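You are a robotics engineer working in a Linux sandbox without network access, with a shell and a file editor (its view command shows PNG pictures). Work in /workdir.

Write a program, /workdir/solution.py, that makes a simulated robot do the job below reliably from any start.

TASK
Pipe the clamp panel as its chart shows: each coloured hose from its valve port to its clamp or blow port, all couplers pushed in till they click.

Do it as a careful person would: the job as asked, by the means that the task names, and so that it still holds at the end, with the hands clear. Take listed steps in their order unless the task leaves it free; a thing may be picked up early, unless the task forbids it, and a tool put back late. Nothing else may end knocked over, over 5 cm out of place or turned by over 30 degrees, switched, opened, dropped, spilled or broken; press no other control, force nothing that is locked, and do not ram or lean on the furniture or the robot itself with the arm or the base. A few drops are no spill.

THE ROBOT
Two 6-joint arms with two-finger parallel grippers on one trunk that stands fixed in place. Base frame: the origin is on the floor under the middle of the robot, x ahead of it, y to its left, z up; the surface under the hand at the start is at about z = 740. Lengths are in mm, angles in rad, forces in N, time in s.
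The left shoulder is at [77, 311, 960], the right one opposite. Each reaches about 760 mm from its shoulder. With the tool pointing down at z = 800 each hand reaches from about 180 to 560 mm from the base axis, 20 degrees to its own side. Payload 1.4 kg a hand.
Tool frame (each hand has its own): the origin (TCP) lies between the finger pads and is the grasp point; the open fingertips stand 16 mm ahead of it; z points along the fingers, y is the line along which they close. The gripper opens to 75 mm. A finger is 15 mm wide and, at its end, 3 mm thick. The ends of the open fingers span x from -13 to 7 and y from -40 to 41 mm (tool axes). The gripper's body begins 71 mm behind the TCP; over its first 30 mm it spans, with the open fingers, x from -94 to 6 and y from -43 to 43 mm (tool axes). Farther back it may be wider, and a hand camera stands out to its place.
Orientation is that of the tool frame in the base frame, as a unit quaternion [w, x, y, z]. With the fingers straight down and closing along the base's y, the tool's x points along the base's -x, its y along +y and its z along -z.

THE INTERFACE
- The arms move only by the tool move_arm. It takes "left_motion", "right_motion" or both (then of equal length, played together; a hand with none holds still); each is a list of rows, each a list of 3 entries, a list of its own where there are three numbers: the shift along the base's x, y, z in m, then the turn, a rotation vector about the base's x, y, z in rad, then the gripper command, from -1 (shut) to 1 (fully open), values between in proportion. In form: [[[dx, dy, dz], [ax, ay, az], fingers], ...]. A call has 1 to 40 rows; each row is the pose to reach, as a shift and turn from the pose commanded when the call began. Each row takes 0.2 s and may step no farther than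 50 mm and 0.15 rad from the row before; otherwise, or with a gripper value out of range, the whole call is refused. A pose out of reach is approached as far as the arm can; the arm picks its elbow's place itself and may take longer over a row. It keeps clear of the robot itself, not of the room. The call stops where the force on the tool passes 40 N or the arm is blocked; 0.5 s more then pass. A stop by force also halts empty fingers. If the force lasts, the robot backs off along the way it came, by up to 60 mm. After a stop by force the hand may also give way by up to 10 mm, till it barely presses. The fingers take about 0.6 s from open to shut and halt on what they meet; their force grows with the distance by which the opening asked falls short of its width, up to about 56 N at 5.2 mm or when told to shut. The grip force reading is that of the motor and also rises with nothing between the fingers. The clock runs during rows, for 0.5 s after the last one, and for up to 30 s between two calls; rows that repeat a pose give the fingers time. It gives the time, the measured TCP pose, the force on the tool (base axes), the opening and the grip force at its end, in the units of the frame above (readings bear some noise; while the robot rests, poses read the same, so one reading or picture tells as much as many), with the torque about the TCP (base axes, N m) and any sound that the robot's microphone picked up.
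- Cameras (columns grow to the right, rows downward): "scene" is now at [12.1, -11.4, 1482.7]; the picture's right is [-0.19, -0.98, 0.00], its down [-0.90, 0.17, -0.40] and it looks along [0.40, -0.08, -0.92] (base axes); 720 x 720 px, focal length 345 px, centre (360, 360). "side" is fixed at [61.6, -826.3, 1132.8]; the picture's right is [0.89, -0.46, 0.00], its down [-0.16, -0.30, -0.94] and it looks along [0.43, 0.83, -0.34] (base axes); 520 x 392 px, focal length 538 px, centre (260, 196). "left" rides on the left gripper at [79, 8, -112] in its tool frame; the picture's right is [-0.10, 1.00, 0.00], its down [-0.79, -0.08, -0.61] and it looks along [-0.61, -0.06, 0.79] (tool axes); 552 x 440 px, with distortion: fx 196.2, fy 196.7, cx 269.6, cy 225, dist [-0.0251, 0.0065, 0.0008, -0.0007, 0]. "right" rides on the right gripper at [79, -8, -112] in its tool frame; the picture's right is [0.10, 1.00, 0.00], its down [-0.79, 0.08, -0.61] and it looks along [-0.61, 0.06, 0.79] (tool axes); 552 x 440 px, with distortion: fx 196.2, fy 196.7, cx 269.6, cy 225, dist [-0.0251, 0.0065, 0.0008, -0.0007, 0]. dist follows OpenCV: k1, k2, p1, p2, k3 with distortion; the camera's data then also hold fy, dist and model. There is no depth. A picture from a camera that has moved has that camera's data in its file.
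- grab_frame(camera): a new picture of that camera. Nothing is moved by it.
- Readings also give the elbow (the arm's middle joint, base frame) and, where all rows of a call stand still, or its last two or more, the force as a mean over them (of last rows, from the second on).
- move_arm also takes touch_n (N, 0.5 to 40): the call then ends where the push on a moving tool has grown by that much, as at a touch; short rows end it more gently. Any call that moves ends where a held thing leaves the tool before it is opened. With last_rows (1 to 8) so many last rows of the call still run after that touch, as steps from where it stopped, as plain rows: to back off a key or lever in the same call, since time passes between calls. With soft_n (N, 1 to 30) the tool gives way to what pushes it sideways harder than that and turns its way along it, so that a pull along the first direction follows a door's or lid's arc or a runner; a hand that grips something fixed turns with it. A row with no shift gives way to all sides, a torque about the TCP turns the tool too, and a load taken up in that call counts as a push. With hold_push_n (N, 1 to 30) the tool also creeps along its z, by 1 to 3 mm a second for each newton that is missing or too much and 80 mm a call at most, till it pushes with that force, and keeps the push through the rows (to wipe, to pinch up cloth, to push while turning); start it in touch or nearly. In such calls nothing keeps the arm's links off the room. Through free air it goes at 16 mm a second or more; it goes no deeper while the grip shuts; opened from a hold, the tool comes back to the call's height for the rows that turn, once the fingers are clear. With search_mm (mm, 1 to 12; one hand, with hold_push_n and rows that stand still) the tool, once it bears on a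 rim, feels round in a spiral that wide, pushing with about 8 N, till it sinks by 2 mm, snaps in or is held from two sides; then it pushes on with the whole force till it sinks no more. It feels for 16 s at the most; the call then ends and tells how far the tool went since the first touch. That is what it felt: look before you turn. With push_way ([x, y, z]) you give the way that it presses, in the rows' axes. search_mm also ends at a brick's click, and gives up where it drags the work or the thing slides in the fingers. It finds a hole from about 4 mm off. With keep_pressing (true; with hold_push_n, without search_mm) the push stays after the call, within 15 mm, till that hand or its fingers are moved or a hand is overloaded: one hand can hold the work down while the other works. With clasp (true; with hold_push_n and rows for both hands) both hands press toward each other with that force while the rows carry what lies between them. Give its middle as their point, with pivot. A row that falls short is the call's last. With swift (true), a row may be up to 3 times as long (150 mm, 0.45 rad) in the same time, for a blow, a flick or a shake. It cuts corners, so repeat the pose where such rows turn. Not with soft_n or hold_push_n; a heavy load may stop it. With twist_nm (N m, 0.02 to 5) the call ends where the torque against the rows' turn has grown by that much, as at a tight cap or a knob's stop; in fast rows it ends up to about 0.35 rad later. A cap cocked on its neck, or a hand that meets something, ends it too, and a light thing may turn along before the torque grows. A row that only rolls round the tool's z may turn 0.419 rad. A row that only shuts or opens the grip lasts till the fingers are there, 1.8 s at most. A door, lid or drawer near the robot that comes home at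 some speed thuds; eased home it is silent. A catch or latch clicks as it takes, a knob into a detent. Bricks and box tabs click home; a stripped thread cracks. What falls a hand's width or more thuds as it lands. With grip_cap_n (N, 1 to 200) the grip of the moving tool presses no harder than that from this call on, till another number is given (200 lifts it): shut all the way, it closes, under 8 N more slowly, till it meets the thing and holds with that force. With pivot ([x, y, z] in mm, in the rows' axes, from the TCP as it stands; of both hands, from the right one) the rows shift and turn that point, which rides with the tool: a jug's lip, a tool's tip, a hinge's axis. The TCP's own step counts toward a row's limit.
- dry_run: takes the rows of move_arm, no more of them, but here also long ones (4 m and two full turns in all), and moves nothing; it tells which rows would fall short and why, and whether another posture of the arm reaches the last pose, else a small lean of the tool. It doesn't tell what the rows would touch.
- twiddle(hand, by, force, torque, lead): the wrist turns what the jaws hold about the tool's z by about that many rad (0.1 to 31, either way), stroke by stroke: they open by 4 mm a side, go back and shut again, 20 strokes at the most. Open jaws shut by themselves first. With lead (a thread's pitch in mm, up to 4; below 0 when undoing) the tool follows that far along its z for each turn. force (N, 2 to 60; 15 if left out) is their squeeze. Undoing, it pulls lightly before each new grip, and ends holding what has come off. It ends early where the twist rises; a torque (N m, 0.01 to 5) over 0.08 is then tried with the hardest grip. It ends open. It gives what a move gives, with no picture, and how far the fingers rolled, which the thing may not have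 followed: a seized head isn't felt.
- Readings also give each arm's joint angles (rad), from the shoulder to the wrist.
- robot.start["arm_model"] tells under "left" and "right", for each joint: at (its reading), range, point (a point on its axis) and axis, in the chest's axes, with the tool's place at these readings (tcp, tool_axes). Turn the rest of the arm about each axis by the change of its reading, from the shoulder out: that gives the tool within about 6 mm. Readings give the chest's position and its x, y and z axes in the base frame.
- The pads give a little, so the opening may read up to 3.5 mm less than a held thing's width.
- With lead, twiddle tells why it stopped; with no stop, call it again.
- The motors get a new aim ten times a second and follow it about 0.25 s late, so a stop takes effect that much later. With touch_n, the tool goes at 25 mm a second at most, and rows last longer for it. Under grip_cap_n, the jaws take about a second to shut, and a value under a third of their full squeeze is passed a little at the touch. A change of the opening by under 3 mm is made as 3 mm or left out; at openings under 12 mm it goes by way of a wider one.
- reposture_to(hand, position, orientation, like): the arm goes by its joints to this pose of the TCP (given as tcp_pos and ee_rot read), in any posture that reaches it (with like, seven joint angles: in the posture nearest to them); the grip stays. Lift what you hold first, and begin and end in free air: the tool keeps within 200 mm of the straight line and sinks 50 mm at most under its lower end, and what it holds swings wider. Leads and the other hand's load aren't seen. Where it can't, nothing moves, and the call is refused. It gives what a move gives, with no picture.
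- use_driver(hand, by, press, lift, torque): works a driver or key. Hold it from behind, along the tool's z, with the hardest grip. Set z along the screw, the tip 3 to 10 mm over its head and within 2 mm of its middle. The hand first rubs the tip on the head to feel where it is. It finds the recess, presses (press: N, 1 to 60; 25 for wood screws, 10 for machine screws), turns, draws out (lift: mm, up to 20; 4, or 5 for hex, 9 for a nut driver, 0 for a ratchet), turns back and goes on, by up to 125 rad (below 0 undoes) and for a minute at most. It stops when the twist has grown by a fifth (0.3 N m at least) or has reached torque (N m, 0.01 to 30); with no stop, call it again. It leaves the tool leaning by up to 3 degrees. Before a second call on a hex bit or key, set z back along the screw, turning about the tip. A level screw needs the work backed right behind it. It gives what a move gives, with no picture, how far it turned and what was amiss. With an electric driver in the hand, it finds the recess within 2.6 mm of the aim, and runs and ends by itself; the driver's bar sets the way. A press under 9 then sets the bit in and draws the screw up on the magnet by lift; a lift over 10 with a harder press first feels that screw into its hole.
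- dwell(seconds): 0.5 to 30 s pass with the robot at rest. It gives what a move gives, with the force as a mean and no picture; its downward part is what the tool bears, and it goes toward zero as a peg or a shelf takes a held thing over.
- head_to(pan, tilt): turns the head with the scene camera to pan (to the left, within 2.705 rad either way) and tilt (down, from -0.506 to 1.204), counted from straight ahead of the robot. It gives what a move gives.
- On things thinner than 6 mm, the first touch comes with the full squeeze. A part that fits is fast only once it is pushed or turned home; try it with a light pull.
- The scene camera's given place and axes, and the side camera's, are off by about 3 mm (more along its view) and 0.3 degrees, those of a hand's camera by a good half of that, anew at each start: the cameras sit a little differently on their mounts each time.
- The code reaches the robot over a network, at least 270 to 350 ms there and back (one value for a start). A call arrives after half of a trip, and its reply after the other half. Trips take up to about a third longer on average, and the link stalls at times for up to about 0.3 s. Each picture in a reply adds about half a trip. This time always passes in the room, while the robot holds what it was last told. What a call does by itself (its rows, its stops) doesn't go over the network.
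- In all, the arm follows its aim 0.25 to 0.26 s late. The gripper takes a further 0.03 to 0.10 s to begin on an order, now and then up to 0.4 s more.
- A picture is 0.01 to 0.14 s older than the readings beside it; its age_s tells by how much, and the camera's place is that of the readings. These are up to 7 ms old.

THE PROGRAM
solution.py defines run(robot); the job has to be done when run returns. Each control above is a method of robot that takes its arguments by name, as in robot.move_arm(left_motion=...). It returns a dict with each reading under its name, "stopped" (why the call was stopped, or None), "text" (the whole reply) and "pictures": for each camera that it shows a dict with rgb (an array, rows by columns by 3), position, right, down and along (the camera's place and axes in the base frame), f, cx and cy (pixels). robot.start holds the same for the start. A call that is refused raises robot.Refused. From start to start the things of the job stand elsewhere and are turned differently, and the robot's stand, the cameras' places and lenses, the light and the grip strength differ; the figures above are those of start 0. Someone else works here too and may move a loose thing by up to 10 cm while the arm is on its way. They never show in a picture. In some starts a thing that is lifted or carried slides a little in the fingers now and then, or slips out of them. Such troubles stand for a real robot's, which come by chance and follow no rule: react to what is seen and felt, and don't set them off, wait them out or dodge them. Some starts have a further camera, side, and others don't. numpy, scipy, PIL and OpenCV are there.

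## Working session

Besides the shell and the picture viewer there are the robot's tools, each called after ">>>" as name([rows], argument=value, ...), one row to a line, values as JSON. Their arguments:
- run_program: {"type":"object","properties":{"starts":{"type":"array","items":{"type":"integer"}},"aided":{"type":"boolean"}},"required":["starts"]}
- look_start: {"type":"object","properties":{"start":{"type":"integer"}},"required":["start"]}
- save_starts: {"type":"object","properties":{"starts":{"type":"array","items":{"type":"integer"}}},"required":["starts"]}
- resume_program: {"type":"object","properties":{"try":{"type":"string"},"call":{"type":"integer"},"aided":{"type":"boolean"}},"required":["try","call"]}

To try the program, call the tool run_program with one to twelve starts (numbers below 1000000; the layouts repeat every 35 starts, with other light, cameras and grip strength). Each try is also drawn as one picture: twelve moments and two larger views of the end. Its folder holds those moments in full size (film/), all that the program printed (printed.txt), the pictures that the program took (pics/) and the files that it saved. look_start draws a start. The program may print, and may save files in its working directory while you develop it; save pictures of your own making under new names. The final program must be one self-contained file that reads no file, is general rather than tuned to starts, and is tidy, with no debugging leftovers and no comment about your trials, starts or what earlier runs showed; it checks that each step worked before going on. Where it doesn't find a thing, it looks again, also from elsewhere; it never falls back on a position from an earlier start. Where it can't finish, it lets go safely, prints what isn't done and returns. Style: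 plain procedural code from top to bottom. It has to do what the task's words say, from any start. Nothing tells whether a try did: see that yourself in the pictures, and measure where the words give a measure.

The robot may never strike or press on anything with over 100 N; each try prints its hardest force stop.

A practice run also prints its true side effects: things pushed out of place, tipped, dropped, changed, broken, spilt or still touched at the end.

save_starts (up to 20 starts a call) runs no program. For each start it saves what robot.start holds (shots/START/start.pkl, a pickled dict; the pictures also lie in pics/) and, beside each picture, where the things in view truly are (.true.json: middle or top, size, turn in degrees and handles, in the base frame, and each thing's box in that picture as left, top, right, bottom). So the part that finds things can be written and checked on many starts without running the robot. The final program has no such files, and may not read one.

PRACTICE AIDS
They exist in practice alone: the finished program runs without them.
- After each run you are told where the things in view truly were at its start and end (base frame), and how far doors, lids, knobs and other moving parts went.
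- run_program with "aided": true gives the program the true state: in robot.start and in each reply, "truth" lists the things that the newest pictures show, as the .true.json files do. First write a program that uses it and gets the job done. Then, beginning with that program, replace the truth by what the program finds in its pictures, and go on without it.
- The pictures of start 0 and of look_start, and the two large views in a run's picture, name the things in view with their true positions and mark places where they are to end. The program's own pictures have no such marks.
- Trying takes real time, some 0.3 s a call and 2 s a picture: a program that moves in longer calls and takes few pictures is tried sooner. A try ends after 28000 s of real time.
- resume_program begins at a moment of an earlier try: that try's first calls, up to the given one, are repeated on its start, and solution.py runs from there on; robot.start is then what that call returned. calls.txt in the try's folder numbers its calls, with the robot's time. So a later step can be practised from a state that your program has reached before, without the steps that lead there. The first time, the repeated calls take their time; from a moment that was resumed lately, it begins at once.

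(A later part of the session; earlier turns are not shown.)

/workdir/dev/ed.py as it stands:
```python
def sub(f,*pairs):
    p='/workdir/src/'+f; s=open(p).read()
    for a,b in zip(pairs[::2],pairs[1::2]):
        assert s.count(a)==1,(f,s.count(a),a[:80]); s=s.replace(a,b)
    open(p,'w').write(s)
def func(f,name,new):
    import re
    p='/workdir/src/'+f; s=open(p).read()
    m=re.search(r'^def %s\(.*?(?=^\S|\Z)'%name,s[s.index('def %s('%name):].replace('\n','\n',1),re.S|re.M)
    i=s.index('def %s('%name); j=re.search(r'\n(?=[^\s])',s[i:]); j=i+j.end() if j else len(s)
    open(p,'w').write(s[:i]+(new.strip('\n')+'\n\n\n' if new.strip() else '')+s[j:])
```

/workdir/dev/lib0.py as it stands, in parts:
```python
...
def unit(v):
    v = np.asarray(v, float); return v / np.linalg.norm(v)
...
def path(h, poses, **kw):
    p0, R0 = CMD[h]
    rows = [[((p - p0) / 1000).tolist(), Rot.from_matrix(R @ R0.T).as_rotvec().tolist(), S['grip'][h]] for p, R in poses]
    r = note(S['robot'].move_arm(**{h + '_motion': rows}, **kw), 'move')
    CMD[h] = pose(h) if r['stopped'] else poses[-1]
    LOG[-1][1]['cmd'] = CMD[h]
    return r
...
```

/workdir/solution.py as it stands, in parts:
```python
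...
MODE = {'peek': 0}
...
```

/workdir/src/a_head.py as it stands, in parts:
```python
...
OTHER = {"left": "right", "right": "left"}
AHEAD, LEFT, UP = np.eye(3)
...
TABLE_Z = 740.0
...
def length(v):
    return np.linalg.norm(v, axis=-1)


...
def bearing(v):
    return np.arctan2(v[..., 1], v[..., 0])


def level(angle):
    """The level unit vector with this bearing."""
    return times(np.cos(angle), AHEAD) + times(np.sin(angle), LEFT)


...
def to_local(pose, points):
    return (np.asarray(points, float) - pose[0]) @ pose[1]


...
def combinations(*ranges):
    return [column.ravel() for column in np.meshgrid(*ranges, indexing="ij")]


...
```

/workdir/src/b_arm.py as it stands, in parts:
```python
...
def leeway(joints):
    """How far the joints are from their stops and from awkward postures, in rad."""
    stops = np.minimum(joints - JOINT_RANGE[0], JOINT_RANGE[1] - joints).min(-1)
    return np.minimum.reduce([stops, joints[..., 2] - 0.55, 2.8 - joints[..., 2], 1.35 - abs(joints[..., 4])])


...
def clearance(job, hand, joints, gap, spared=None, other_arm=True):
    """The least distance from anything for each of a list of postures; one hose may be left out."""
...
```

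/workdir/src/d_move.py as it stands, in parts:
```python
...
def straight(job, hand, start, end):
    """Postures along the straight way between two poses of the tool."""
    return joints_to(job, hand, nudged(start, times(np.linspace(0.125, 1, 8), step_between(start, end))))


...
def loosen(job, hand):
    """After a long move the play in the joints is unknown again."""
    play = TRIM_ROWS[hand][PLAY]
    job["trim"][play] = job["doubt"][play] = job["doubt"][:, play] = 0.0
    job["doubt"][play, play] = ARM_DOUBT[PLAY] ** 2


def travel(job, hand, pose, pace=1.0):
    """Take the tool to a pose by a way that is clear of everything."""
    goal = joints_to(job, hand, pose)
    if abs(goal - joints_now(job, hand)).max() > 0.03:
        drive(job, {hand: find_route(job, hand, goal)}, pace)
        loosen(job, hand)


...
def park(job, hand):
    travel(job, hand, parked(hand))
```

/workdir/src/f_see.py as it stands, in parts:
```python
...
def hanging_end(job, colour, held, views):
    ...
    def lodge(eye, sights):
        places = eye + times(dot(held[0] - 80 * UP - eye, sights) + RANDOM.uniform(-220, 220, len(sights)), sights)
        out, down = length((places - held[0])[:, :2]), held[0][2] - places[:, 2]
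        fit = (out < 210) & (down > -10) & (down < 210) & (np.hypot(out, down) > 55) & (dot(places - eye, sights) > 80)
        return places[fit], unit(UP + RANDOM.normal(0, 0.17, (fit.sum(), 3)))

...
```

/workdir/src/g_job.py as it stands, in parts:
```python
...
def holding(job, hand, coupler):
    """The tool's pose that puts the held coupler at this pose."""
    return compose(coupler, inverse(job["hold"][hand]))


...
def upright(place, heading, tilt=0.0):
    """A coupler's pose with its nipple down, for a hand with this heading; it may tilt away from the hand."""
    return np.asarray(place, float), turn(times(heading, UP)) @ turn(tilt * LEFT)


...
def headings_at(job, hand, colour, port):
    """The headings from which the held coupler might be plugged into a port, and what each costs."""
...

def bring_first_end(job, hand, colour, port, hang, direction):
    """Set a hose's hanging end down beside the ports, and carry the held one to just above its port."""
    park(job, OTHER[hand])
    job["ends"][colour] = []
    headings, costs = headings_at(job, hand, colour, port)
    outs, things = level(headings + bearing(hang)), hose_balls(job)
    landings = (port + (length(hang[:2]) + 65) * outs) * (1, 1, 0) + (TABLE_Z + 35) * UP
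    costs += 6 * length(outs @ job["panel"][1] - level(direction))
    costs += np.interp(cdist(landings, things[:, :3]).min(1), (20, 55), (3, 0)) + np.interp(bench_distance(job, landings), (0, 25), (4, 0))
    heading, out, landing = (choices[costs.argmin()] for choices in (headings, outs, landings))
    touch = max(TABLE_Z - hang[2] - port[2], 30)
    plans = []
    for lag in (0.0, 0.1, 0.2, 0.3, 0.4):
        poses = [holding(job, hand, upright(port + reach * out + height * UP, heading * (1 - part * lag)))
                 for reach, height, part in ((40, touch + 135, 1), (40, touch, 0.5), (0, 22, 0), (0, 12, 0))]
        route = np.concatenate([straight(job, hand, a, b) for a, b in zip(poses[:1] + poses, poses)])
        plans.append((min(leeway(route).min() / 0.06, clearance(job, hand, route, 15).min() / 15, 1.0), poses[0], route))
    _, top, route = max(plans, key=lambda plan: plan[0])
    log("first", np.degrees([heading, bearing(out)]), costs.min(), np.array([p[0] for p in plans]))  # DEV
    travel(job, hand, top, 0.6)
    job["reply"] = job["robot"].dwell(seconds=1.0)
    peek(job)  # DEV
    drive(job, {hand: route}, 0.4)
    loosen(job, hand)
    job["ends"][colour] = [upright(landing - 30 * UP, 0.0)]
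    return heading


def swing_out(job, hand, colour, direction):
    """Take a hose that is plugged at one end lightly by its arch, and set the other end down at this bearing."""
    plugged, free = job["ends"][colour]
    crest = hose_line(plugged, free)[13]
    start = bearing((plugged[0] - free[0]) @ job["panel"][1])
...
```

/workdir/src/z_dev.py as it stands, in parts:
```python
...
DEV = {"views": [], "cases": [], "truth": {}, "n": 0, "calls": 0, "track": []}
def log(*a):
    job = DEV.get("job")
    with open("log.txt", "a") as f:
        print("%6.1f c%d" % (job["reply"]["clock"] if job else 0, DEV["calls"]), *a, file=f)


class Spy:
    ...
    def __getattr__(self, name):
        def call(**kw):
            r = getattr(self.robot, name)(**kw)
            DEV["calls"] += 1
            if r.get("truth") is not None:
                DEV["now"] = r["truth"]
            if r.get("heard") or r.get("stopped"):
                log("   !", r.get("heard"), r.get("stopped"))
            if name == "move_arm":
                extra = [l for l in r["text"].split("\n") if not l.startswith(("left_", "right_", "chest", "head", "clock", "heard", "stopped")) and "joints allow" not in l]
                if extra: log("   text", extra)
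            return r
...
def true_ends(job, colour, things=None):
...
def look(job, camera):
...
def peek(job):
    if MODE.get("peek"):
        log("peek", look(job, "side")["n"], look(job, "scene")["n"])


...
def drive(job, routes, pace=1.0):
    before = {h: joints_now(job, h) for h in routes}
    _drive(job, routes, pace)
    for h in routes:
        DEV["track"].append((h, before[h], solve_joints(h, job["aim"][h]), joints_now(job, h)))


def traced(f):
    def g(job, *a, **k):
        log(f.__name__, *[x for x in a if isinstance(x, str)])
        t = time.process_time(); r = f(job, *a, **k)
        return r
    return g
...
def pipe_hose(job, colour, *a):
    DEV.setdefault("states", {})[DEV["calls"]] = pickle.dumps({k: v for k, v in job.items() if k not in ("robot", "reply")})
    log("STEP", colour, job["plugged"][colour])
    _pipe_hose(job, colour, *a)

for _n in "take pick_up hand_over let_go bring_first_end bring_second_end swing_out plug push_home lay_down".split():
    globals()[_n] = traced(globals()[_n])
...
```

```bash
cd /workdir; ls; ls dev; cat dev/build.py dev/res.py dev/lg dev/lq dev/ls_ dev/rl.py dev/ed.py dev/ds.py; ls runs 2>/dev/null | tail; df -h /workdir | tail -1
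```

```text
dev
pics
runs
shots
solution.py
src
start0
view
ba.pkl
ba.py
ba2.pkl
build.py
c1.py
c2.py
camlib.py
ds.py
e1.py
e2.py
e3.py
e4.py
e5.py
e6.py
e7.py
e8.py
e9.py
ed.py
exp.py
f1.py
f2.py
f3.py
f4.py
f5.py
f6.py
f7.py
idk.py
lg
lib0.py
lq
ls_
mont.py
mont2.py
mv.py
pan1.py
pan2.py
panels.pkl
rect.py
reg.pkl
res.py
rl.py
t_arm.py
t_arm2.py
t_el.py
t_h.py
t_h2.py
t_ho.py
t_lay.py
t_lo.py
t_ov.py
t_reg.py
t_sw.py
t_x.py
t_x2.py
tr.py
x1.py
#!/usr/bin/env python3
"""build.py [final | key=value ...]"""
import sys,glob
def source(final=False,mode=None):
    s=''
    for f in sorted(glob.glob('/workdir/src/[a-y]_*.py')): s+=open(f).read()
    if final: return ''.join(l for l in s.splitlines(True) if not l.rstrip().endswith('# DEV'))
    return s+'\nMODE = %r\n'%(mode or {})+open('/workdir/src/z_dev.py').read()
if __name__=='__main__':
    a=sys.argv[1:]
    s=source(True) if a==['final'] else source(False,{k:eval(v) for k,v in (x.split('=') for x in a)})
    compile(s,'solution.py','exec'); open('/workdir/solution.py','w').write(s); print(len(s.splitlines()),'lines')
#!/usr/bin/env python3
"""res.py RUN CALL [k=v..] : build a solution that resumes with the state that RUN had at that STEP"""
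import sys,pickle
from build import source
from mv import rundir
st=pickle.load(open(rundir(sys.argv[1])+'/dev.pkl','rb'))['states'][int(sys.argv[2])]
s=source(False,{k:eval(v) for k,v in (x.split('=') for x in sys.argv[3:])})
s+='''
def get_ready(job): pass
def new_job(robot):
    job=pickle.loads(%r); job.update(robot=robot,reply=robot.start); DEV["job"]=job
    job["reply"]=robot.dwell(seconds=0.5); DEV["calls"]+=%s
    return job
'''%(st,sys.argv[2])
open('/workdir/solution.py','w').write(s)
#!/bin/bash
# lg RUN[.START] [tail]
d=$(cd /workdir/dev; python3 -c "from mv import rundir; print(rundir('$1'))")
grep -v "look .*True\|^  *File\|^    \|viewpoint\|case survey" $d/log.txt | sed 's/array//g' | cut -c1-220 | tail -${2:-100}
#!/bin/bash
/workdir/dev/lg $1 3000 | grep -v "look \|push 1 \|push 8\|snap\|let_go\|push_home\| route\|bring_\| take \|pick_up" | sed 's/, dtype=float32//g; s/\.\([],]\)/\1/g; s/  */ /g; s/[(),]//g; s/\[ /[/g; s/^ *[0-9.]* //' | cut -c1-170 | tail -${2:-300}
#!/bin/bash
/workdir/dev/lg $1 3000 | grep "TROUBLE\|first \[\|STEP\|grip\|text\|Error\|lay_down\|swing" | cut -c1-130
import sys,time,glob,pickle,json,os
from build import source
from mv import tile,rundir,ids
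exec(compile(source(False,{}).split('\nMODE =')[0],'src','exec'))
np.set_printoptions(precision=1,suppress=True,linewidth=220)
def log(*a): print(*a)
def peek(job): pass
_C={}
def dev(run):
    if run not in _C: _C[run]=pickle.load(open(rundir(run)+'/dev.pkl','rb'))
    return _C[run]
def getview(run,n):
    m=dev(run)['views'][n-1]; f=sorted([g for g in glob.glob(rundir(run)+'/pics/*.png') if '/000_' not in g],key=lambda g:int(os.path.basename(g).split('_')[0]))[n-1-len(dev(run)['views'])][:-4]; assert f.endswith(m['camera'])
    pic=json.load(open(f+'.json')); pic['rgb']=cv2.imread(f+'.png')[:,:,::-1]
    v=make_view(pic); v.update(m); return v
def show(ims,cols): cv2.imwrite('/workdir/view/a.png',tile([np.clip(i,0,255).astype(np.uint8) for i in ims],cols)[:,:,::-1])
if __name__=='__main__':
    a=sys.argv; ims=[]
    for n in ids(a[2]):
        v=getview(a[1],n); im=(255*(v['rgb']/255)**.75).astype(np.uint8)
        if im.shape[0]==720: im=cv2.resize(im[215:465,203:517],(552,440),interpolation=cv2.INTER_CUBIC)
        z=float(a[4]) if len(a)>4 else 1; im=cv2.resize(im,None,fx=z,fy=z,interpolation=cv2.INTER_AREA if z<1 else cv2.INTER_CUBIC)
        cv2.putText(im,'%d %s'%(n,v['camera']),(4,16),0,0.55,(255,255,0),1,cv2.LINE_AA); ims.append(im)
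    show(ims,int(a[3]))
def case(*a): pass
def sub(f,*pairs):
    p='/workdir/src/'+f; s=open(p).read()
    for a,b in zip(pairs[::2],pairs[1::2]):
        assert s.count(a)==1,(f,s.count(a),a[:80]); s=s.replace(a,b)
    open(p,'w').write(s)
def func(f,name,new):
    import re
    p='/workdir/src/'+f; s=open(p).read()
    m=re.search(r'^def %s\(.*?(?=^\S|\Z)'%name,s[s.index('def %s('%name):].replace('\n','\n',1),re.S|re.M)
    i=s.index('def %s('%name); j=re.search(r'\n(?=[^\s])',s[i:]); j=i+j.end() if j else len(s)
    open(p,'w').write(s[:i]+(new.strip('\n')+'\n\n\n' if new.strip() else '')+s[j:])
from rl import *
import rl
RUNS=['29','30.30','30.8','30.6','30.31','31.65','31.43','31.41','32']
def cases(kind,colour=None,runs=None):
    return [(r,c) for r in runs or RUNS for c in dev(r)['cases'] if c['kind']==kind and (colour is None or c['colour']==colour) and c['true'] is not None]
def crop(v,p,half=45,size=200,gamma=.75,marks=()):
    c=project(v,p); s=v['matrix'][0,0]/max(to_local(v['pose'],p)[2],20)*half
    M=np.array([[size/2/s,0,size/2-c[0]*size/2/s],[0,size/2/s,size/2-c[1]*size/2/s]])
    im=cv2.warpAffine((255*(v['rgb']/255)**gamma).astype(np.uint8),M,(size,size),flags=cv2.INTER_CUBIC)
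    for P,col in marks:
        for q in project(v,np.atleast_2d(P)): cv2.circle(im,tuple(int(x) for x in np.clip(M@np.r_[q,1],-999,999)),1,col,-1)
    return im
if __name__=='__main__':
    kind=sys.argv[1]; ims=[]
    L=cases(kind,sys.argv[2] if sys.argv[2]!='all' else None); n=int(sys.argv[3])
    for r,c in L[::max(1,len(L)//n)][:n]:
        for k in c['views']:
            v=getview(r,k); im=crop(v,to_base(c['true'],20*UP),marks=[(c['true'][0],(255,0,255))])
            cv2.putText(im,'%s %d %s'%(r,k,v['camera'][0]),(2,12),0,.4,(255,255,0),1); ims.append(im)
    show(ims,int(sys.argv[4]))
def outline(v,g):
    a=unit(g[3:]); s=unit(np.cross(a,v['pose'][0]-g[:3])); f=np.cross(s,a); P=[]
    for z,r in ((0,0),(3,3.7),(9,3.7),(13.5,7.8),(18.6,7.8),(28,7.8),(38,7.8),(46,4),(56,3)):
        P+=[g[:3]+(z-MIDDLE)*a+k*r*s for k in(-1,1)]
    P+=[g[:3]+(z-MIDDLE)*a+7.8*f for z in(13.5,18.6)]
    return np.array(P)
030_start6
030_start8
031_start41
031_start43
031_start65
032_start65
033_start8
034_start41
035_start41
035_start65
/dev/vda        252G  1.9G   80G   3% /
```

```bash
cd /workdir; python3 - <<'E'
import sys; sys.path.insert(0,'dev')
from ed import *
sub('z_dev.py','"heard", "stopped")) and','"heard", "stopped", "stops so far")) and')
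E
sed -i 's/grep -v "look .\*True/grep -v "stops so far\\|look .*True/' dev/lg; cat dev/lg; dev/lq 35.41 400 | sed -n '60,200p'; ls runs/035_start41
```

```text
#!/bin/bash
# lg RUN[.START] [tail]
d=$(cd /workdir/dev; python3 -c "from mv import rundir; print(rundir('$1'))")
grep -v "stops so far\|look .*True\|^  *File\|^    \|viewpoint\|case survey" $d/log.txt | sed 's/array//g' | cut -c1-220 | tail -${2:-100}
c163 STEP blue 1
c164 found blue [63 218 9] [84]
c166 found blue [61 216 14] [67 90]
c167 found red [-134 -276 6] [116 0]
c167 found green [-30 355 8] [81 117] [236 258 6] [80 105]
c167 found black [189 341 7] [91 120] [-73 239 8] [93 80]
c169 case free [49] [44] moved [-1.5 -0.2 1.1][3 -1] ERR [-0.3 1. 1.4][0 -1]
c171 case free [49 50] [42 43] moved [0.1 0.5 0.7][0 -4] ERR [-0.5 0.5 0.6][0 3]
c175 grip 14.8 56.4 [-1.2 0. 32.4] [18.9 0. 28.2] [0.3 -0.9 -0.2]
c175 second -86.0 [0]
c178 plug left blue
c181 case held [51 52] [34 16] 1 1 moved [-1. 0.4 0.2][0 0] ERR [-0.5 -0.5 -0.2][0 0]
c184 case held [53 54] [32 16] 1 1 moved [-0. -0.6 -0.2][0 0] ERR [-0.1 0.1 0. ][0 -1]
c188 push 14 reached 11.6 [-2.6 4.2] true [0 0 -12] 1 F [2.0 -3.0 11.7]
c189 push 18 reached 14.3 [-4.5 6.7] true [0 0 -14] 1 F [0.1 -2.4 18.7]
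c195 STEP green 0
c196 found green [-30 353 14] [92] [224 256 17] [83]
c198 found green [-30 355 8] [81 114] [230 258 10] [80 97]
c199 found red [-138 -274 12] [116 0]
c199 found black [189 340 8] [92 118] [-73 239 8] [90 84]
c201 case free [57] [39] moved [1.3 0.7 -0.1][-1 -1] ERR [-1.6 0.6 -2.2][1 -2]
c203 case free [57 58] [38 39] moved [0.4 0.9 -1.4][-1 -1] ERR [-0.7 -0.4 -0.9][1 -1]
c207 grip 14.4 55.9 [-0.2 -0.1 32.4] [19.5 0. 27.8] [-0. -0. -1]
c214 hanging green [123 24 -91] [55 85 102]
c214 case hang [59 60 61] 0 moved [119.5 23.9 41.3][-11 -2] ERR [-1.5 -0.5 -0.8][2 5]
c214 hand_over left green
c216 case free [62] [34] moved [-1.5 0.4 -1.3][3 1] ERR [-0.1 -0.9 0.6][-1 4]
c218 case free [62 63] [32 44] moved [-0.9 1.7 -0. ][0 2] ERR [0.4 -2.7 0.5][0 2]
c222 grip 14.4 55.6 [-0.4 0.6 31.5] [23.4 0. 21.6] [0.6 0.8 0.1]
c235 hanging green [-33 99 -61] [81 96 100]
c235 case hang [64 65 66] 0 moved [-33.6 101.9 70.4][0 16] ERR [1.5 -2.2 0.6][-6 5]
c236 first [102. -148.5] 7.437779039434647 [1. 1. 1. 1. 1]
c239 plug right green
c242 case held [67 68] [36 16] 1 1 moved [0. 0.2 -0.8][0 1] ERR [0.5 -0.1 0.3][0 -2]
c246 case held [69 70] [33 13] 1 1 moved [0.5 -0.2 -0.1][0 1] ERR [0.4 0.3 -0.4][0 -2]
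c251 push 14 reached 12.9 [0.8 -2.7] true [0 0 -13] 2 F [-1.0 1.0 15.3]
c257 STEP green 1
c258 found green [-65 -127 57] [71] [64 -117 15] [52] [20 -141 18] [51]
c260 found green [-52 -138 18] [63 76] [68 -118 11] [51 0]
c261 found red [-135 -277 6] [114 119] [144 -301 8] [91 124]
c261 found black [-72 240 7] [101 0] [183 337 14] [97 0] [-88 -52 5] [28 36]
c261 swing_out right green
c264 grip hose 5.3 8.3 [359.2 -165.2 866.4]
c268 STEP green 1
c269 found green [-25 -175 21] [74] [79 -124 17] [51]
c271 found green [-21 -178 14] [66 89] [78 -124 16] [52 0]
c272 found red [-135 -277 8] [112 125] [145 -301 8] [90 127]
c272 found black [-75 239 11] [100 0] [189 340 6] [96 0] [-83 -22 35] [1 63]
c274 case free [75] [32] moved [0.8 0.7 2.2][2 -2] ERR [-1.5 -1.1 1.7][1 0]
c276 case free [75 76] [34 37] moved [-0.4 -0.7 1. ][1 1] ERR [-1.1 -0.3 0.7][1 -1]
c280 grip 14.8 55.8 [-0.8 -0.9 31.3] [18.9 0. 28.2] [0.5 0.9 -0.2]
c280 second 90.0 [0.1]
c283 plug right green
c286 case held [77 78] [36 20] 1 1 moved [-2.6 -0. -0.1][1 0] ERR [2. 1. -0.1][-1 -1]
c289 case held [79 80] [34 18] 1 1 moved [-0.9 -0.2 0.2][1 1] ERR [2.2 1. 0.3][-2 -1]
c293 ! None stopped in row 4 right hand: the force on the tool passed its limit at 51 N the readings are from after the stop; the commanded pose is now the measured one
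c293 TROUBLE stopped in row 4 right hand: the force on the tool passed its limit at 51 N the readings are from after the stop; the commanded pose is now the measured one
c294 STEP green 1
c294 second 90.0 [0]
c297 plug right green
c300 case held [81 82] [36 22] 1 1 moved [1.5 -0.4 0. ][1 1] ERR [1.2 0.1 0.2][-3 -1]
c304 case held [83 84] [37 20] 1 1 moved [-0.4 0.1 -0.1][1 0] ERR [1.1 0.4 0.2][-2 -2]
c311 push 14 reached 10.5 [-0.2 -3.4] true [0 0 -12] 2 F [-0.8 -0.4 15.0]
c312 push 18 reached 12.7 [-1.7 -4.7] true [0 0 -14] 2 F [-3.0 0.1 21.6]
c318 STEP black 0
c319 found black [-75 239 14] [100] [184 338 13] [96]
c321 found black [188 340 11] [90 125] [-72 239 8] [90 81]
c322 found red [-134 -278 3] [114 0]
c324 case free [87] [36] moved [0.7 0.7 -2.4][-1 -1] ERR [-1. 0.2 -0.9][1 -2]
c326 case free [87 88] [35 42] moved [0.8 0.3 -0.3][1 -2] ERR [-1. -0.2 -0.6][-1 0]
c330 grip 14.4 55.7 [-0.9 0.2 32.5] [19.5 0. 27.8] [-0. 0. -1]
c337 hanging black [125 2 -94] [79 85 83]
c337 case hang [89 90 91] 0 moved [121.3 2.8 37.3][-11 -2] ERR [-2.3 0.2 1.1][1 -2]
c337 hand_over left black
c339 case free [92] [38] moved [-1.6 -0.1 -1.3][2 1] ERR [-0.8 0.3 2.4][-1 -2]
c341 case free [92 93] [37 39] moved [-0.6 1.3 2. ][0 -2] ERR [-0.2 -1. 0.5][-1 -1]
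c345 grip 14.8 55.9 [0.8 -0.1 34. ] [23.4 0. 21.6] [0.7 0.7 0.1]
c358 hanging black [-19 101 -61] [33 102 102]
c358 case hang [94 95 96] 0 moved [-25.3 103.4 70.6][0 16] ERR [-0. -0.8 1.2][-3 2]
c359 first [94. -164.6] 8.859637725154156 [1. 1. 1. 1. 1]
c362 plug right black
c365 case held [97 98] [39 13] 1 1 moved [1.1 0.3 1.3][0 1] ERR [0.6 0.7 -0.4][-2 -2]
c371 case held [99 100] [40 11] 1 1 moved [1.1 0.2 -0.6][0 1] ERR [0.1 0.7 -0.5][0 -2]
c376 push 14 reached 13.4 [-0.7 -1.3] true [0 0 -14] 2 F [-1.6 0.0 16.9]
c382 STEP black 1
c383 found black [-49 -146 39] [61] [119 -139 8] [57] [76 11 65] [57]
c385 found black [-55 -147 44] [53 9] [-71 -148 11] [16 44] [79 -12 65] [56 2]
c387 found black [-70 -147 17] [14 44 51] [-64 -134 52] [5 32 52]
c389 found black [-71 -147 11] [19 46 49 28] [-76 47 23] [0 0 0 99] [-66 -128 52] [6 26 47 14]
c390 found red [145 -301 6] [90 117 99 136] [-135 -278 8] [111 121 110 0]
c390 swing_out right black
c393 grip hose 6.1 7.9 [355.3 -95.6 850.2]
c397 ! None stopped in row 15 right hand: the force on the tool passed its limit at 45 N the readings are from after the stop; the commanded pose is now the measured one
c397 TROUBLE stopped in row 15 right hand: the force on the tool passed its limit at 45 N the readings are from after the stop; the commanded pose is now the measured one
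c398 ! None stopped in row 5 right hand: the force on the tool passed its limit at 64 N the readings are from after the stop; the commanded pose is now the measured one
c399 STEP black 1
c400 found black [-71 -161 17] [48] [91 -141 16] [47] [84 110 59] [44]
c402 found black [-64 149 6] [28 34] [75 -11 69] [59 0] [-67 -164 11] [52 0]
c404 found black [-62 154 6] [28 35 32] [-52 121 25] [2 19 39] [78 -12 63] [58 0 0]
c406 found black [-62 154 5] [24 26 27 42] [-72 -158 14] [11 0 0 94] [-54 54 18] [0 38 0 51]
c407 found red [-136 -275 9] [113 0 0 65] [144 -300 10] [92 0 0 10]
c407 swing_out right black
c410 ! None stopped in row 1 right hand: the held thing left the tool; the commanded pose is now the measured one
c410 TROUBLE stopped in row 1 right hand: the held thing left the tool; the commanded pose is now the measured one
c411 ! None stopped in row 5 right hand: the force on the tool passed its limit at 49 N the readings are from after the stop; the commanded pose is now the measured one
c412 ! None stopped in row 4 right hand: the force on the tool passed its limit at 48 N the readings are from after the stop; the commanded pose is now the measured one
c413 ! None stopped in row 4 right hand: the held thing left the tool; the commanded pose is now the measured one
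c413 STEP black 1
c414 found black [117 -135 14] [61] [77 -11 64] [56] [-67 142 35] [50]
c416 found black [-71 -161 20] [40 35] [-88 -53 7] [28 36] [119 -136 10] [61 3]
c418 found black [-70 -162 16] [40 32 26] [-60 -3 66] [0 84 0] [-87 -54 10] [16 39 18]
c419 found red [-135 -277 7] [109 124 109] [146 -301 6] [0 128 114]
c419 swing_out right black
c422 grip hose 4.2 0.1 [367.7 -147.2 892.1]
c427 STEP black 1
c428 found black [78 -12 63] [60] [98 -137 17] [56] [-53 -167 15] [49]
c430 found black [-71 -161 17] [41 35] [120 -136 10] [59 3] [74 -10 68] [58 0]
c432 found black [-71 -161 17] [42 33 26] [75 -57 68] [70 0 0] [92 -133 31] [53 0 15]
c433 found red [-135 -277 7] [110 125 110] [145 -302 7] [89 124 109]
c433 swing_out right black
c436 grip hose 4.2 0.1 [388.6 -141.8 927.1]
c442 STEP black 1
c443 found black [76 -11 68] [58] [-55 -166 21] [51] [79 -35 68] [47]
c445 found black [-66 -163 20] [38 36] [78 11 72] [66 0] [76 -11 65] [55 0]
c446 found red [-135 -277 7] [114 125] [144 -301 8] [91 127]
c446 swing_out right black
c449 grip hose 5.3 0.1 [397.4 -73.8 903.6]
c455 STEP black 1
c456 found black [84 -12 58] [82] [121 -137 6] [59] [-68 142 31] [51]
c458 found black [-64 153 9] [28 36] [118 -135 12] [60 0] [-52 136 45] [1 47]
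c460 found black [-64 155 8] [25 38 34] [-53 118 19] [3 32 31] [76 12 66] [56 0 0]
c462 found black [-62 155 7] [20 35 32 35] [-69 -155 16] [6 0 0 95]
c463 found red [-135 -276 9] [115 0 0 58] [150 -303 7] [86 0 0 39]
c463 swing_out right black
c466 ! None stopped in row 1 right hand: the held thing left the tool; the commanded pose is now the measured one
c466 TROUBLE stopped in row 1 right hand: the held thing left the tool; the commanded pose is now the measured one
c467 ! None stopped in row 5 right hand: the force on the tool passed its limit at 52 N the readings are from after the stop; the commanded pose is now the measured one
c468 ! None stopped in row 4 right hand: the force on the tool passed its limit at 53 N the readings are from after the stop; the commanded pose is now the measured one
c469 ! None stopped in row 5 right hand: the held thing left the tool; the commanded pose is now the measured one
c469 STEP black 1
c470 found black [119 -136 11] [63] [-110 -1 20] [44] [-67 -164 9] [48]
calls.txt
dev.pkl
film.png
log.txt
printed.txt
solution.py
```

View /workdir/start0/pics/000_scene.png

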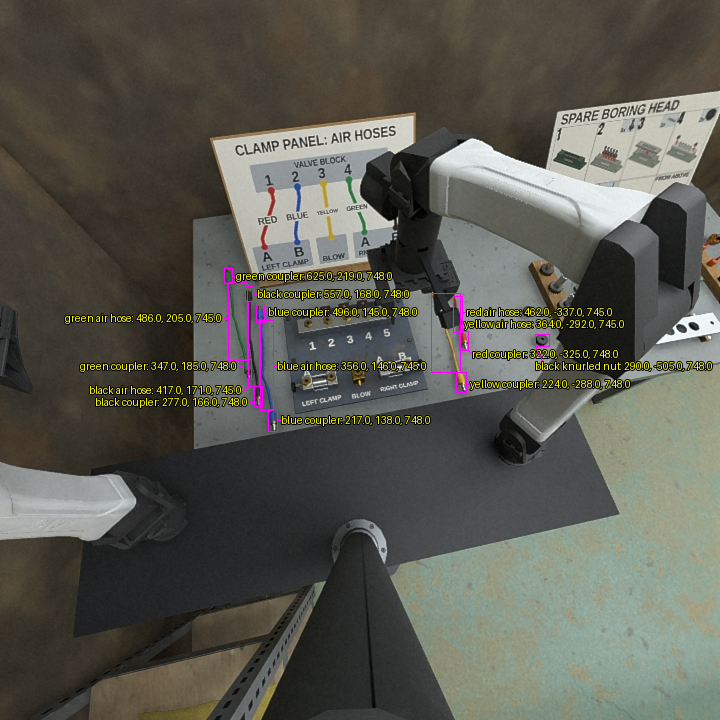

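View /workdir/runs/035_start65/film.png

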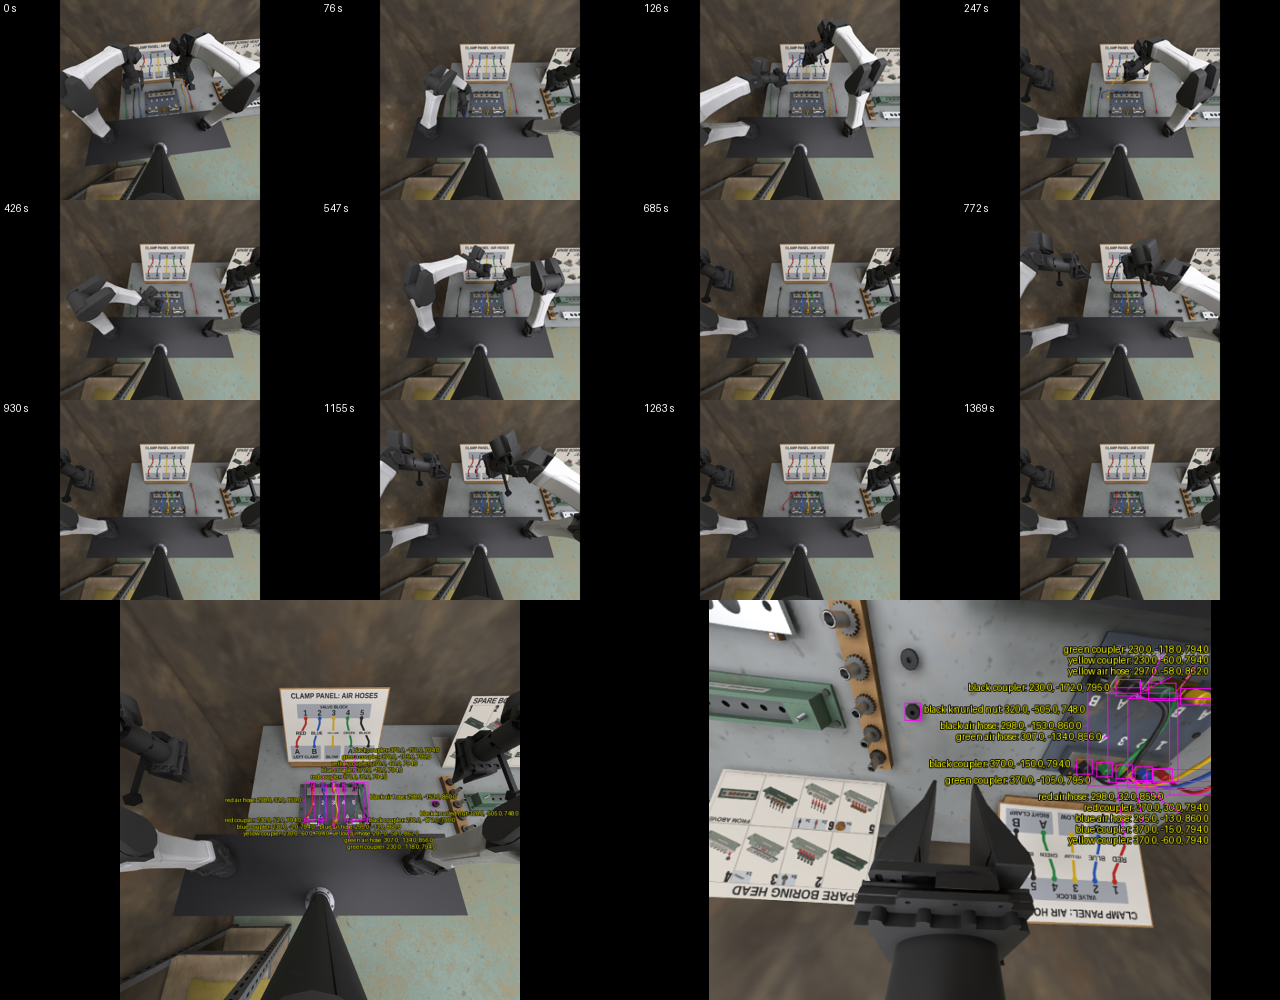

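```bash
cd /workdir; dev/lq 35.65 400 | grep "STEP\|found\|first\|swing\|grip hose\|second\|hanging\|TROUBLE" | cut -c1-150 | head -90; cat dev/mv.py | head -40; head -5 runs/035_start65/calls.txt
```

```text
c25 STEP blue 0
c26 found blue [-110 186 10] [100] [169 202 11] [96]
c28 found blue [171 201 5] [95 93] [-110 188 6] [99 85]
c29 found red [-75 -249 8] [118 0] [134 -244 11] [19 21]
c29 found yellow [154 -210 5] [100 9] [-72 -0 42] [12 43]
c29 found green [190 330 4] [87 118] [-92 300 12] [90 111]
c29 found black [166 243 3] [90 91] [-112 246 11] [94 75]
c44 hanging blue [128 2 -97] [46 71 81] [110 -5 5] [0 103 0]
c65 hanging blue [100 69 -85] [65 97 124]
c66 first [58. 93.7] 1.907560544579293 [1. 1. 1. 1. 1]
c86 STEP yellow 0
c87 found yellow [152 -208 10] [102]
c89 found yellow [151 -208 9] [98 105] [-124 -193 10] [36 95]
c90 found red [-74 -249 8] [115 110] [206 -241 7] [93 106]
c90 found blue [64 218 14] [86 0] [96 224 21] [2 69] [91 178 14] [0 38]
c90 found green [-91 298 15] [99 0] [183 326 13] [88 0]
c90 found black [169 240 2] [98 1] [-112 246 9] [95 0] [89 -131 53] [32 45]
c105 hanging yellow [129 16 -92] [79 125 115]
c106 first [110. 117] 0.12350679947331811 [1. 1. 1. 1. 1]
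c128 STEP yellow 1
c129 found yellow [-14 175 9] [116] [60 111 16] [68]
c131 found yellow [-17 174 13] [113 114]
c132 found red [-74 -250 6] [116 0] [202 -241 13] [88 15]
c132 found blue [64 216 14] [73 89]
c132 found green [189 328 5] [87 114] [-92 300 10] [91 109]
c132 found black [165 242 5] [89 97] [-112 246 10] [94 68] [-248 -403 11] [60 0]
c140 second -102.0 [0]
c163 STEP blue 1
c164 found blue [61 217 19] [86]
c166 found blue [62 219 15] [74 88]
c167 found red [-77 -247 13] [118 0]
c167 found green [188 329 8] [87 118] [-92 300 10] [90 114]
c167 found black [164 243 7] [88 99] [-107 247 5] [92 67]
c175 second -102.0 [0]
c195 STEP green 0
c196 found green [-90 300 11] [98] [189 329 7] [88]
c198 found green [189 328 7] [87 118] [-91 300 8] [92 103]
c199 found red [-75 -249 9] [117 0]
c199 found black [166 241 4] [95 87] [-112 247 8] [95 74]
c214 hanging green [130 -4 -95] [72 54 113]
c235 hanging green [-27 97 -60] [94 83 125]
c236 first [106. -147.2] 8.484304153042226 [1. 1. 1. 1. 1]
c257 STEP green 1
c258 found green [-54 -135 25] [81]
c260 found green [-53 -137 21] [72 89]
c261 found red [-74 -249 8] [113 108] [206 -241 7] [94 106]
c261 found black [164 239 13] [97 0] [-113 246 11] [96 0] [-74 -151 24] [42 29]
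c261 swing_out right green
c264 grip hose 4.8 44.9 [309.5 -158.1 870.2]
c268 STEP green 1
c269 found green [-18 -176 20] [69]
c271 found green [-15 -178 15] [64 84]
c272 found red [-74 -249 6] [116 107] [206 -240 9] [94 105]
c272 found black [162 238 13] [98 0] [-110 247 6] [96 0] [-75 -156 30] [29 50]
c280 second 106.0 [0]
c305 STEP black 0
c306 found black [162 239 11] [98] [-110 247 8] [96]
c308 found black [167 242 6] [93 91] [-113 246 12] [95 73]
c309 found red [-74 -250 6] [119 0] [203 -239 13] [99 0]
c324 hanging black [127 6 -95] [72 100 81]
c345 hanging black [-24 93 -62] [29 94 92]
c346 first [90. -165.5] 9.44012492006487 [1. 1. 1. 1. 1]
c368 STEP black 1
c369 found black [82 -12 59] [72] [-74 -117 66] [55] [-82 -137 15] [49]
c371 found black [-72 -153 19] [32 54] [-56 -131 11] [48 30] [79 -12 64] [71 3]
c372 found red [-75 -250 9] [112 109] [206 -241 9] [93 109]
c372 swing_out right black
c375 grip hose 4.5 0.2 [359.9 -121.1 925.3]
c381 STEP black 1
c382 found black [78 -10 67] [60] [-75 -117 68] [58] [1 -137 15] [58]
c384 found black [92 -126 39] [27 46] [82 -11 68] [70 0] [-56 -131 11] [49 23]
c385 found red [-75 -249 8] [116 108] [205 -240 10] [96 107]
c385 swing_out right black
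c388 grip hose 4.0 0.1 [342.5 -120.8 919.1]
c394 STEP black 1
c395 found black [-51 -150 10] [55] [-4 -135 24] [57] [-94 -0 19] [52]
c397 found black [93 -130 45] [25 55] [-58 -131 14] [48 27] [-71 -153 19] [31 44]
c399 found black [92 -130 46] [25 56 23] [-55 -145 23] [49 26 17] [-72 -89 50] [9 22 58]
c401 found black [-73 -148 13] [21 45 17 40] [-79 -82 44] [12 33 46 14] [-59 -143 35] [55 17 2 17]
c402 found red [-75 -249 8] [116 110 96 119] [206 -240 7] [95 110 94 125]
c402 swing_out right black
c405 grip hose 5.8 7.4 [309.3 -96.9 864.1]
c409 TROUBLE stopped in row 15 right hand: the force on the tool passed its limit at 47 N the readings are from after the stop; the commanded pose is 
c410 STEP black 1
c411 found black [-54 -189 19] [85] [83 -11 61] [79]
c413 found black [-54 -195 11] [82 66] [86 -12 54] [79 0] [-75 -148 21] [0 51]
c415 found red [-74 -249 7] [116 110] [206 -240 8] [94 109]
c415 swing_out right black
c418 grip hose 5.5 8.8 [315.6 -201.3 861.8]
c422 STEP black 1
#!/usr/bin/env python3
"""mv.py run ids cols scale [x0 y0 x1 y1]"""
import sys,glob,pickle,cv2,numpy as np
def rundir(n):
    n=str(n); r,_,s=n.partition('.')
    return sorted(glob.glob('/workdir/runs/%03d_start%s'%(int(r),s or '*')))[0]
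def shot(run,i): return pickle.load(open(glob.glob(rundir(run)+'/s%03d_*.pkl'%i)[0],'rb'))
def tile(ims,cols):
    h=max(i.shape[0] for i in ims); w=max(i.shape[1] for i in ims)
    ims=[np.pad(i,((0,h-i.shape[0]),(0,w-i.shape[1]),(0,0))) for i in ims]
    while len(ims)%cols: ims.append(ims[0]*0)
    return np.vstack([np.hstack(ims[i:i+cols]) for i in range(0,len(ims),cols)])
def ids(s):
    o=[]
    for p in s.split(','):
        if '-' in p: a,b=p.split('-'); o+=list(range(int(a),int(b)+1))
        else: o.append(int(p))
    return o
if __name__=='__main__':
    a=sys.argv; ims=[]
    for i in ids(a[2]):
        d=shot(a[1],i); im=d['pic']['rgb']
        if len(a)>5: x0,y0,x1,y1=map(int,a[5:9]); im=im[y0:y1,x0:x1]
        elif im.shape[0]==720: im=im[140:580,84:636]
        im=cv2.resize(im,None,fx=float(a[4]),fy=float(a[4]),interpolation=cv2.INTER_CUBIC if float(a[4])>=1 else cv2.INTER_AREA)
        cv2.putText(im,'%d %s'%(i,d['cam']),(4,16),0,0.55,(255,255,0),1,cv2.LINE_AA); ims.append(im)
    cv2.imwrite('/workdir/view/a.png',tile(ims,int(a[3]))[:,:,::-1])
1 2.9 s move_arm
2 4.2 s head_to
3 4.5 s grab_frame
4 8.7 s move_arm
5 8.9 s grab_frame
```

```bash
cd /workdir/dev; PYTHONPATH=. python3 - <<'E'
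from ed import *
func('g_job.py','bring_first_end','''
def bring_first_end(job, hand, colour, port, hang, direction):
    """Set a hose's hanging end down at this bearing from a port, and carry the held one to just above that port."""
    park(job, OTHER[hand])
    job["ends"][colour] = []
    headings, costs = headings_at(job, hand, colour, port)
    wanted, radius = job["panel"][1] @ level(direction), length(hang[:2])
    outs = level(headings + bearing(hang))
    heading, out = (choices[(costs + 6 * length(outs - wanted)).argmin()] for choices in (headings, outs))
    touch = max(TABLE_Z - hang[2] - port[2], 30)
    plans = []
    for lead, lag in zip(*combinations((1.0, 0.75, 0.5, 0.25, 0.0), (0.0, 0.1, 0.2, 0.3, 0.4))):
        landing = (radius + 50) * unit(out + lead * (wanted - out))
        aside = landing - radius * level(heading * (1 - lag / 2) + bearing(hang))
        poses = [holding(job, hand, upright(port + reach * aside + height * UP, heading * (1 - part * lag)))
                 for reach, height, part in ((1, touch + 135, 1), (1, touch - 10, 0.5), (0.8, 16, 0.3), (0, 16, 0), (0, 12, 0))]
        route = np.concatenate([straight(job, hand, a, b) for a, b in zip(poses[:1] + poses, poses)])
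        worth = min(leeway(route).min() / 0.06, clearance(job, hand, route, 15).min() / 10, 1.0) + 0.1 * lead - 0.05 * lag
        plans.append((worth, poses[0], route, landing, lead, lag))
    worth, top, route, landing, lead, lag = max(plans, key=lambda plan: plan[0])
    log("first", np.degrees([heading, bearing(out), bearing(landing)]), costs.min(), worth, lead, lag)  # DEV
    travel(job, hand, top, 0.6)
    job["reply"] = job["robot"].dwell(seconds=1.0)
    peek(job)  # DEV
    drive(job, {hand: route[:24]}, 0.3)
    peek(job)  # DEV
    drive(job, {hand: route[24:]}, 0.3)
    peek(job)  # DEV
    loosen(job, hand)
    job["ends"][colour] = [upright(np.r_[(port + landing)[:2], TABLE_Z], 0.0)]
    return heading
''')
sub('f_see.py','(down > -10)','(down > -50)')
sub('z_dev.py','''        log(f.__name__, *[x for x in a if isinstance(x, str)])
''','''        log(f.__name__, *[x for x in a if isinstance(x, str)])
        DEV.setdefault("states", {}).setdefault(DEV["calls"], pickle.dumps({k: v for k, v in job.items() if k not in ("robot", "reply")}))
''','''"take pick_up hand_over''','''"take pick_up hold_up hand_over''',
'''        log("peek", look(job, "side")["n"], look(job, "scene")["n"])
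''','''        log("peek", look(job, "side")["n"] if "side" in job["robot"].start["pictures"] else 0, look(job, "scene")["n"], *truly(job))


def truly(job):
    c = DEV.get("colour")
    return [(to_local(job["panel"], e[0]).round(), (e[1][:, 2] * 10).round()) for e in true_ends(job, c)] if c else []
''','''    log("STEP", colour, job["plugged"][colour])
''','''    DEV["colour"] = colour
    log("STEP", colour, job["plugged"][colour], *truly(job))
    if MODE.get("until") == (colour, job["plugged"][colour]):
        peek(job); raise KeyError("until")
''')
E
python3 res.py 35.41 195 peek=1 'until=("green",1)'; ls ../runs/035_start41; cat ../runs/035_start41/printed.txt | head
```

```text
calls.txt
dev.pkl
film.png
log.txt
printed.txt
solution.py
green hose: stopped in row 4 (right hand): the force on the tool passed its limit at 51 N (the readings are from after the stop); the commanded pose is now the measured one
black hose: stopped in row 15 (right hand): the force on the tool passed its limit at 45 N (the readings are from after the stop); the commanded pose is now the measured one
black hose: stopped in row 1 (right hand): the held thing left the tool; the commanded pose is now the measured one
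black hose: stopped in row 1 (right hand): the held thing left the tool; the commanded pose is now the measured one
black hose: stopped in row 31 (right hand): the force on the tool passed its limit at 40 N (the readings are from after the stop); the commanded pose is now the measured one
black hose: no free black coupler is in sight
black hose: no free black coupler is in sight
plugged {'red': 0, 'blue': 2, 'yellow': 2, 'green': 2, 'black': 1} clock 2202.3
```

>>> resume_program(try="035_start41", call=195, aided=true)

```text
start 41: the program ran to its end; ended at 609 s after 70 calls; force stops 0; side effects: none; picture: runs/036_start41/film.png
truly, at the start (base frame, mm): red air hose middle [354.0, -354.0, 745.0]; red coupler middle [494.0, -362.0, 748.0], turned -95.0 degrees; red coupler middle [215.0, -337.0, 748.0], turned -95.0 degrees; blue air hose middle [373.0, 140.0, 745.0]; blue coupler middle [513.0, 133.0, 748.0], turned -91.0 degrees; blue coupler middle [233.0, 138.0, 748.0], turned -91.0 degrees; yellow air hose middle [361.0, -274.0, 745.0]; yellow coupler middle [501.0, -277.0, 748.0], turned -93.0 degrees; yellow coupler middle [222.0, -262.0, 748.0], turned -93.0 degrees; green air hose middle [451.0, 246.0, 748.0]; green coupler middle [583.0, 199.0, 748.0], turned -105.0 degrees; green coupler middle [320.0, 297.0, 748.0], turned -116.0 degrees; black air hose middle [407.0, 230.0, 745.0]; black coupler middle [538.0, 280.0, 748.0], turned -65.0 degrees; black coupler middle [276.0, 180.0, 748.0], turned -72.0 degrees; black knurled nut middle [370.0, -505.0, 748.0], turned -90.0 degrees
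truly, at the end (base frame, mm): red air hose middle [354.0, -354.0, 745.0]; red coupler middle [494.0, -362.0, 748.0], turned -95.0 degrees; red coupler middle [215.0, -337.0, 748.0], turned -95.0 degrees; blue air hose middle [346.0, -12.0, 861.0]; blue coupler middle [420.0, -15.0, 794.0], turned -139.0 degrees; blue coupler middle [280.0, -2.0, 794.0], turned 137.0 degrees; yellow air hose middle [348.0, -57.0, 863.0]; yellow coupler middle [280.0, -60.0, 794.0], turned 4.0 degrees; yellow coupler middle [420.0, -60.0, 795.0], turned 22.0 degrees; green air hose middle [364.0, -144.0, 846.0]; green coupler middle [420.0, -105.0, 794.0], turned -80.0 degrees; green coupler middle [300.0, -195.0, 768.0], turned -29.0 degrees; black air hose middle [407.0, 230.0, 745.0]; black coupler middle [538.0, 280.0, 748.0], turned -65.0 degrees; black coupler middle [276.0, 180.0, 748.0], turned -72.0 degrees; black knurled nut middle [290.0, -505.0, 748.0], turned -90.0 degrees
direction)
    ~~~~~~~~~^^^^^^^^^^^^^^^^^^^^^^^^^^^^^^^^^
  File "solution.py", line 1686, in pipe_hose
    peek(job); raise KeyError("until")
               ^^^^^^^^^^^^^^^^^^^^^^^
KeyError: 'until'

plugged {'red': 0, 'blue': 2, 'yellow': 2, 'green': 1, 'black': 0} clock 608.6
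```

```bash
cd /workdir; dev/lq 36 400 | grep "STEP\|peek\|first\|hanging\|TROUBLE\|hold_up" | cut -c1-190; ls runs/036_start41/pics | tail -22
```

```text
c196 STEP green 0 [252 254 8] [-10 3 0] [-48 366 8] [9 -4 0]
c209 hold_up left green
c215 hanging green [125 25 -91] [42 84 104] [69 -1 11] [0 112 0]
c230 hold_up right green
c236 hanging green [-26 96 -56] [91 85 121]
c237 first [102. -152.2 -100.1] 0.0 1.09 1.0 0.2
c240 peek 0 13 [136 -162 212] [0 0 10] [44 -172 140] [-2 -0 10]
c242 peek 0 14 [124 -139 62] [-0 -0 10] [35 -189 0] [-2 -0 10]
c244 peek 0 15 [72 -48 60] [0 -0 10] [-35 -115 8] [0 0 10]
c264 STEP green 1 [70 -45 34] [0 0 10] [-54 -134 8] [2 -0 10]
c265 peek 0 20 [70 -45 34] [0 0 10] [-54 -134 8] [2 -0 10]
276_scene.json
276_scene.png
277_left.json
277_left.png
278_right.json
278_right.png
282_scene.json
282_scene.png
284_scene.json
284_scene.png
286_scene.json
286_scene.png
288_right.json
288_right.png
289_left.json
289_left.png
293_right.json
293_right.png
294_left.json
294_left.png
308_scene.json
308_scene.png
```

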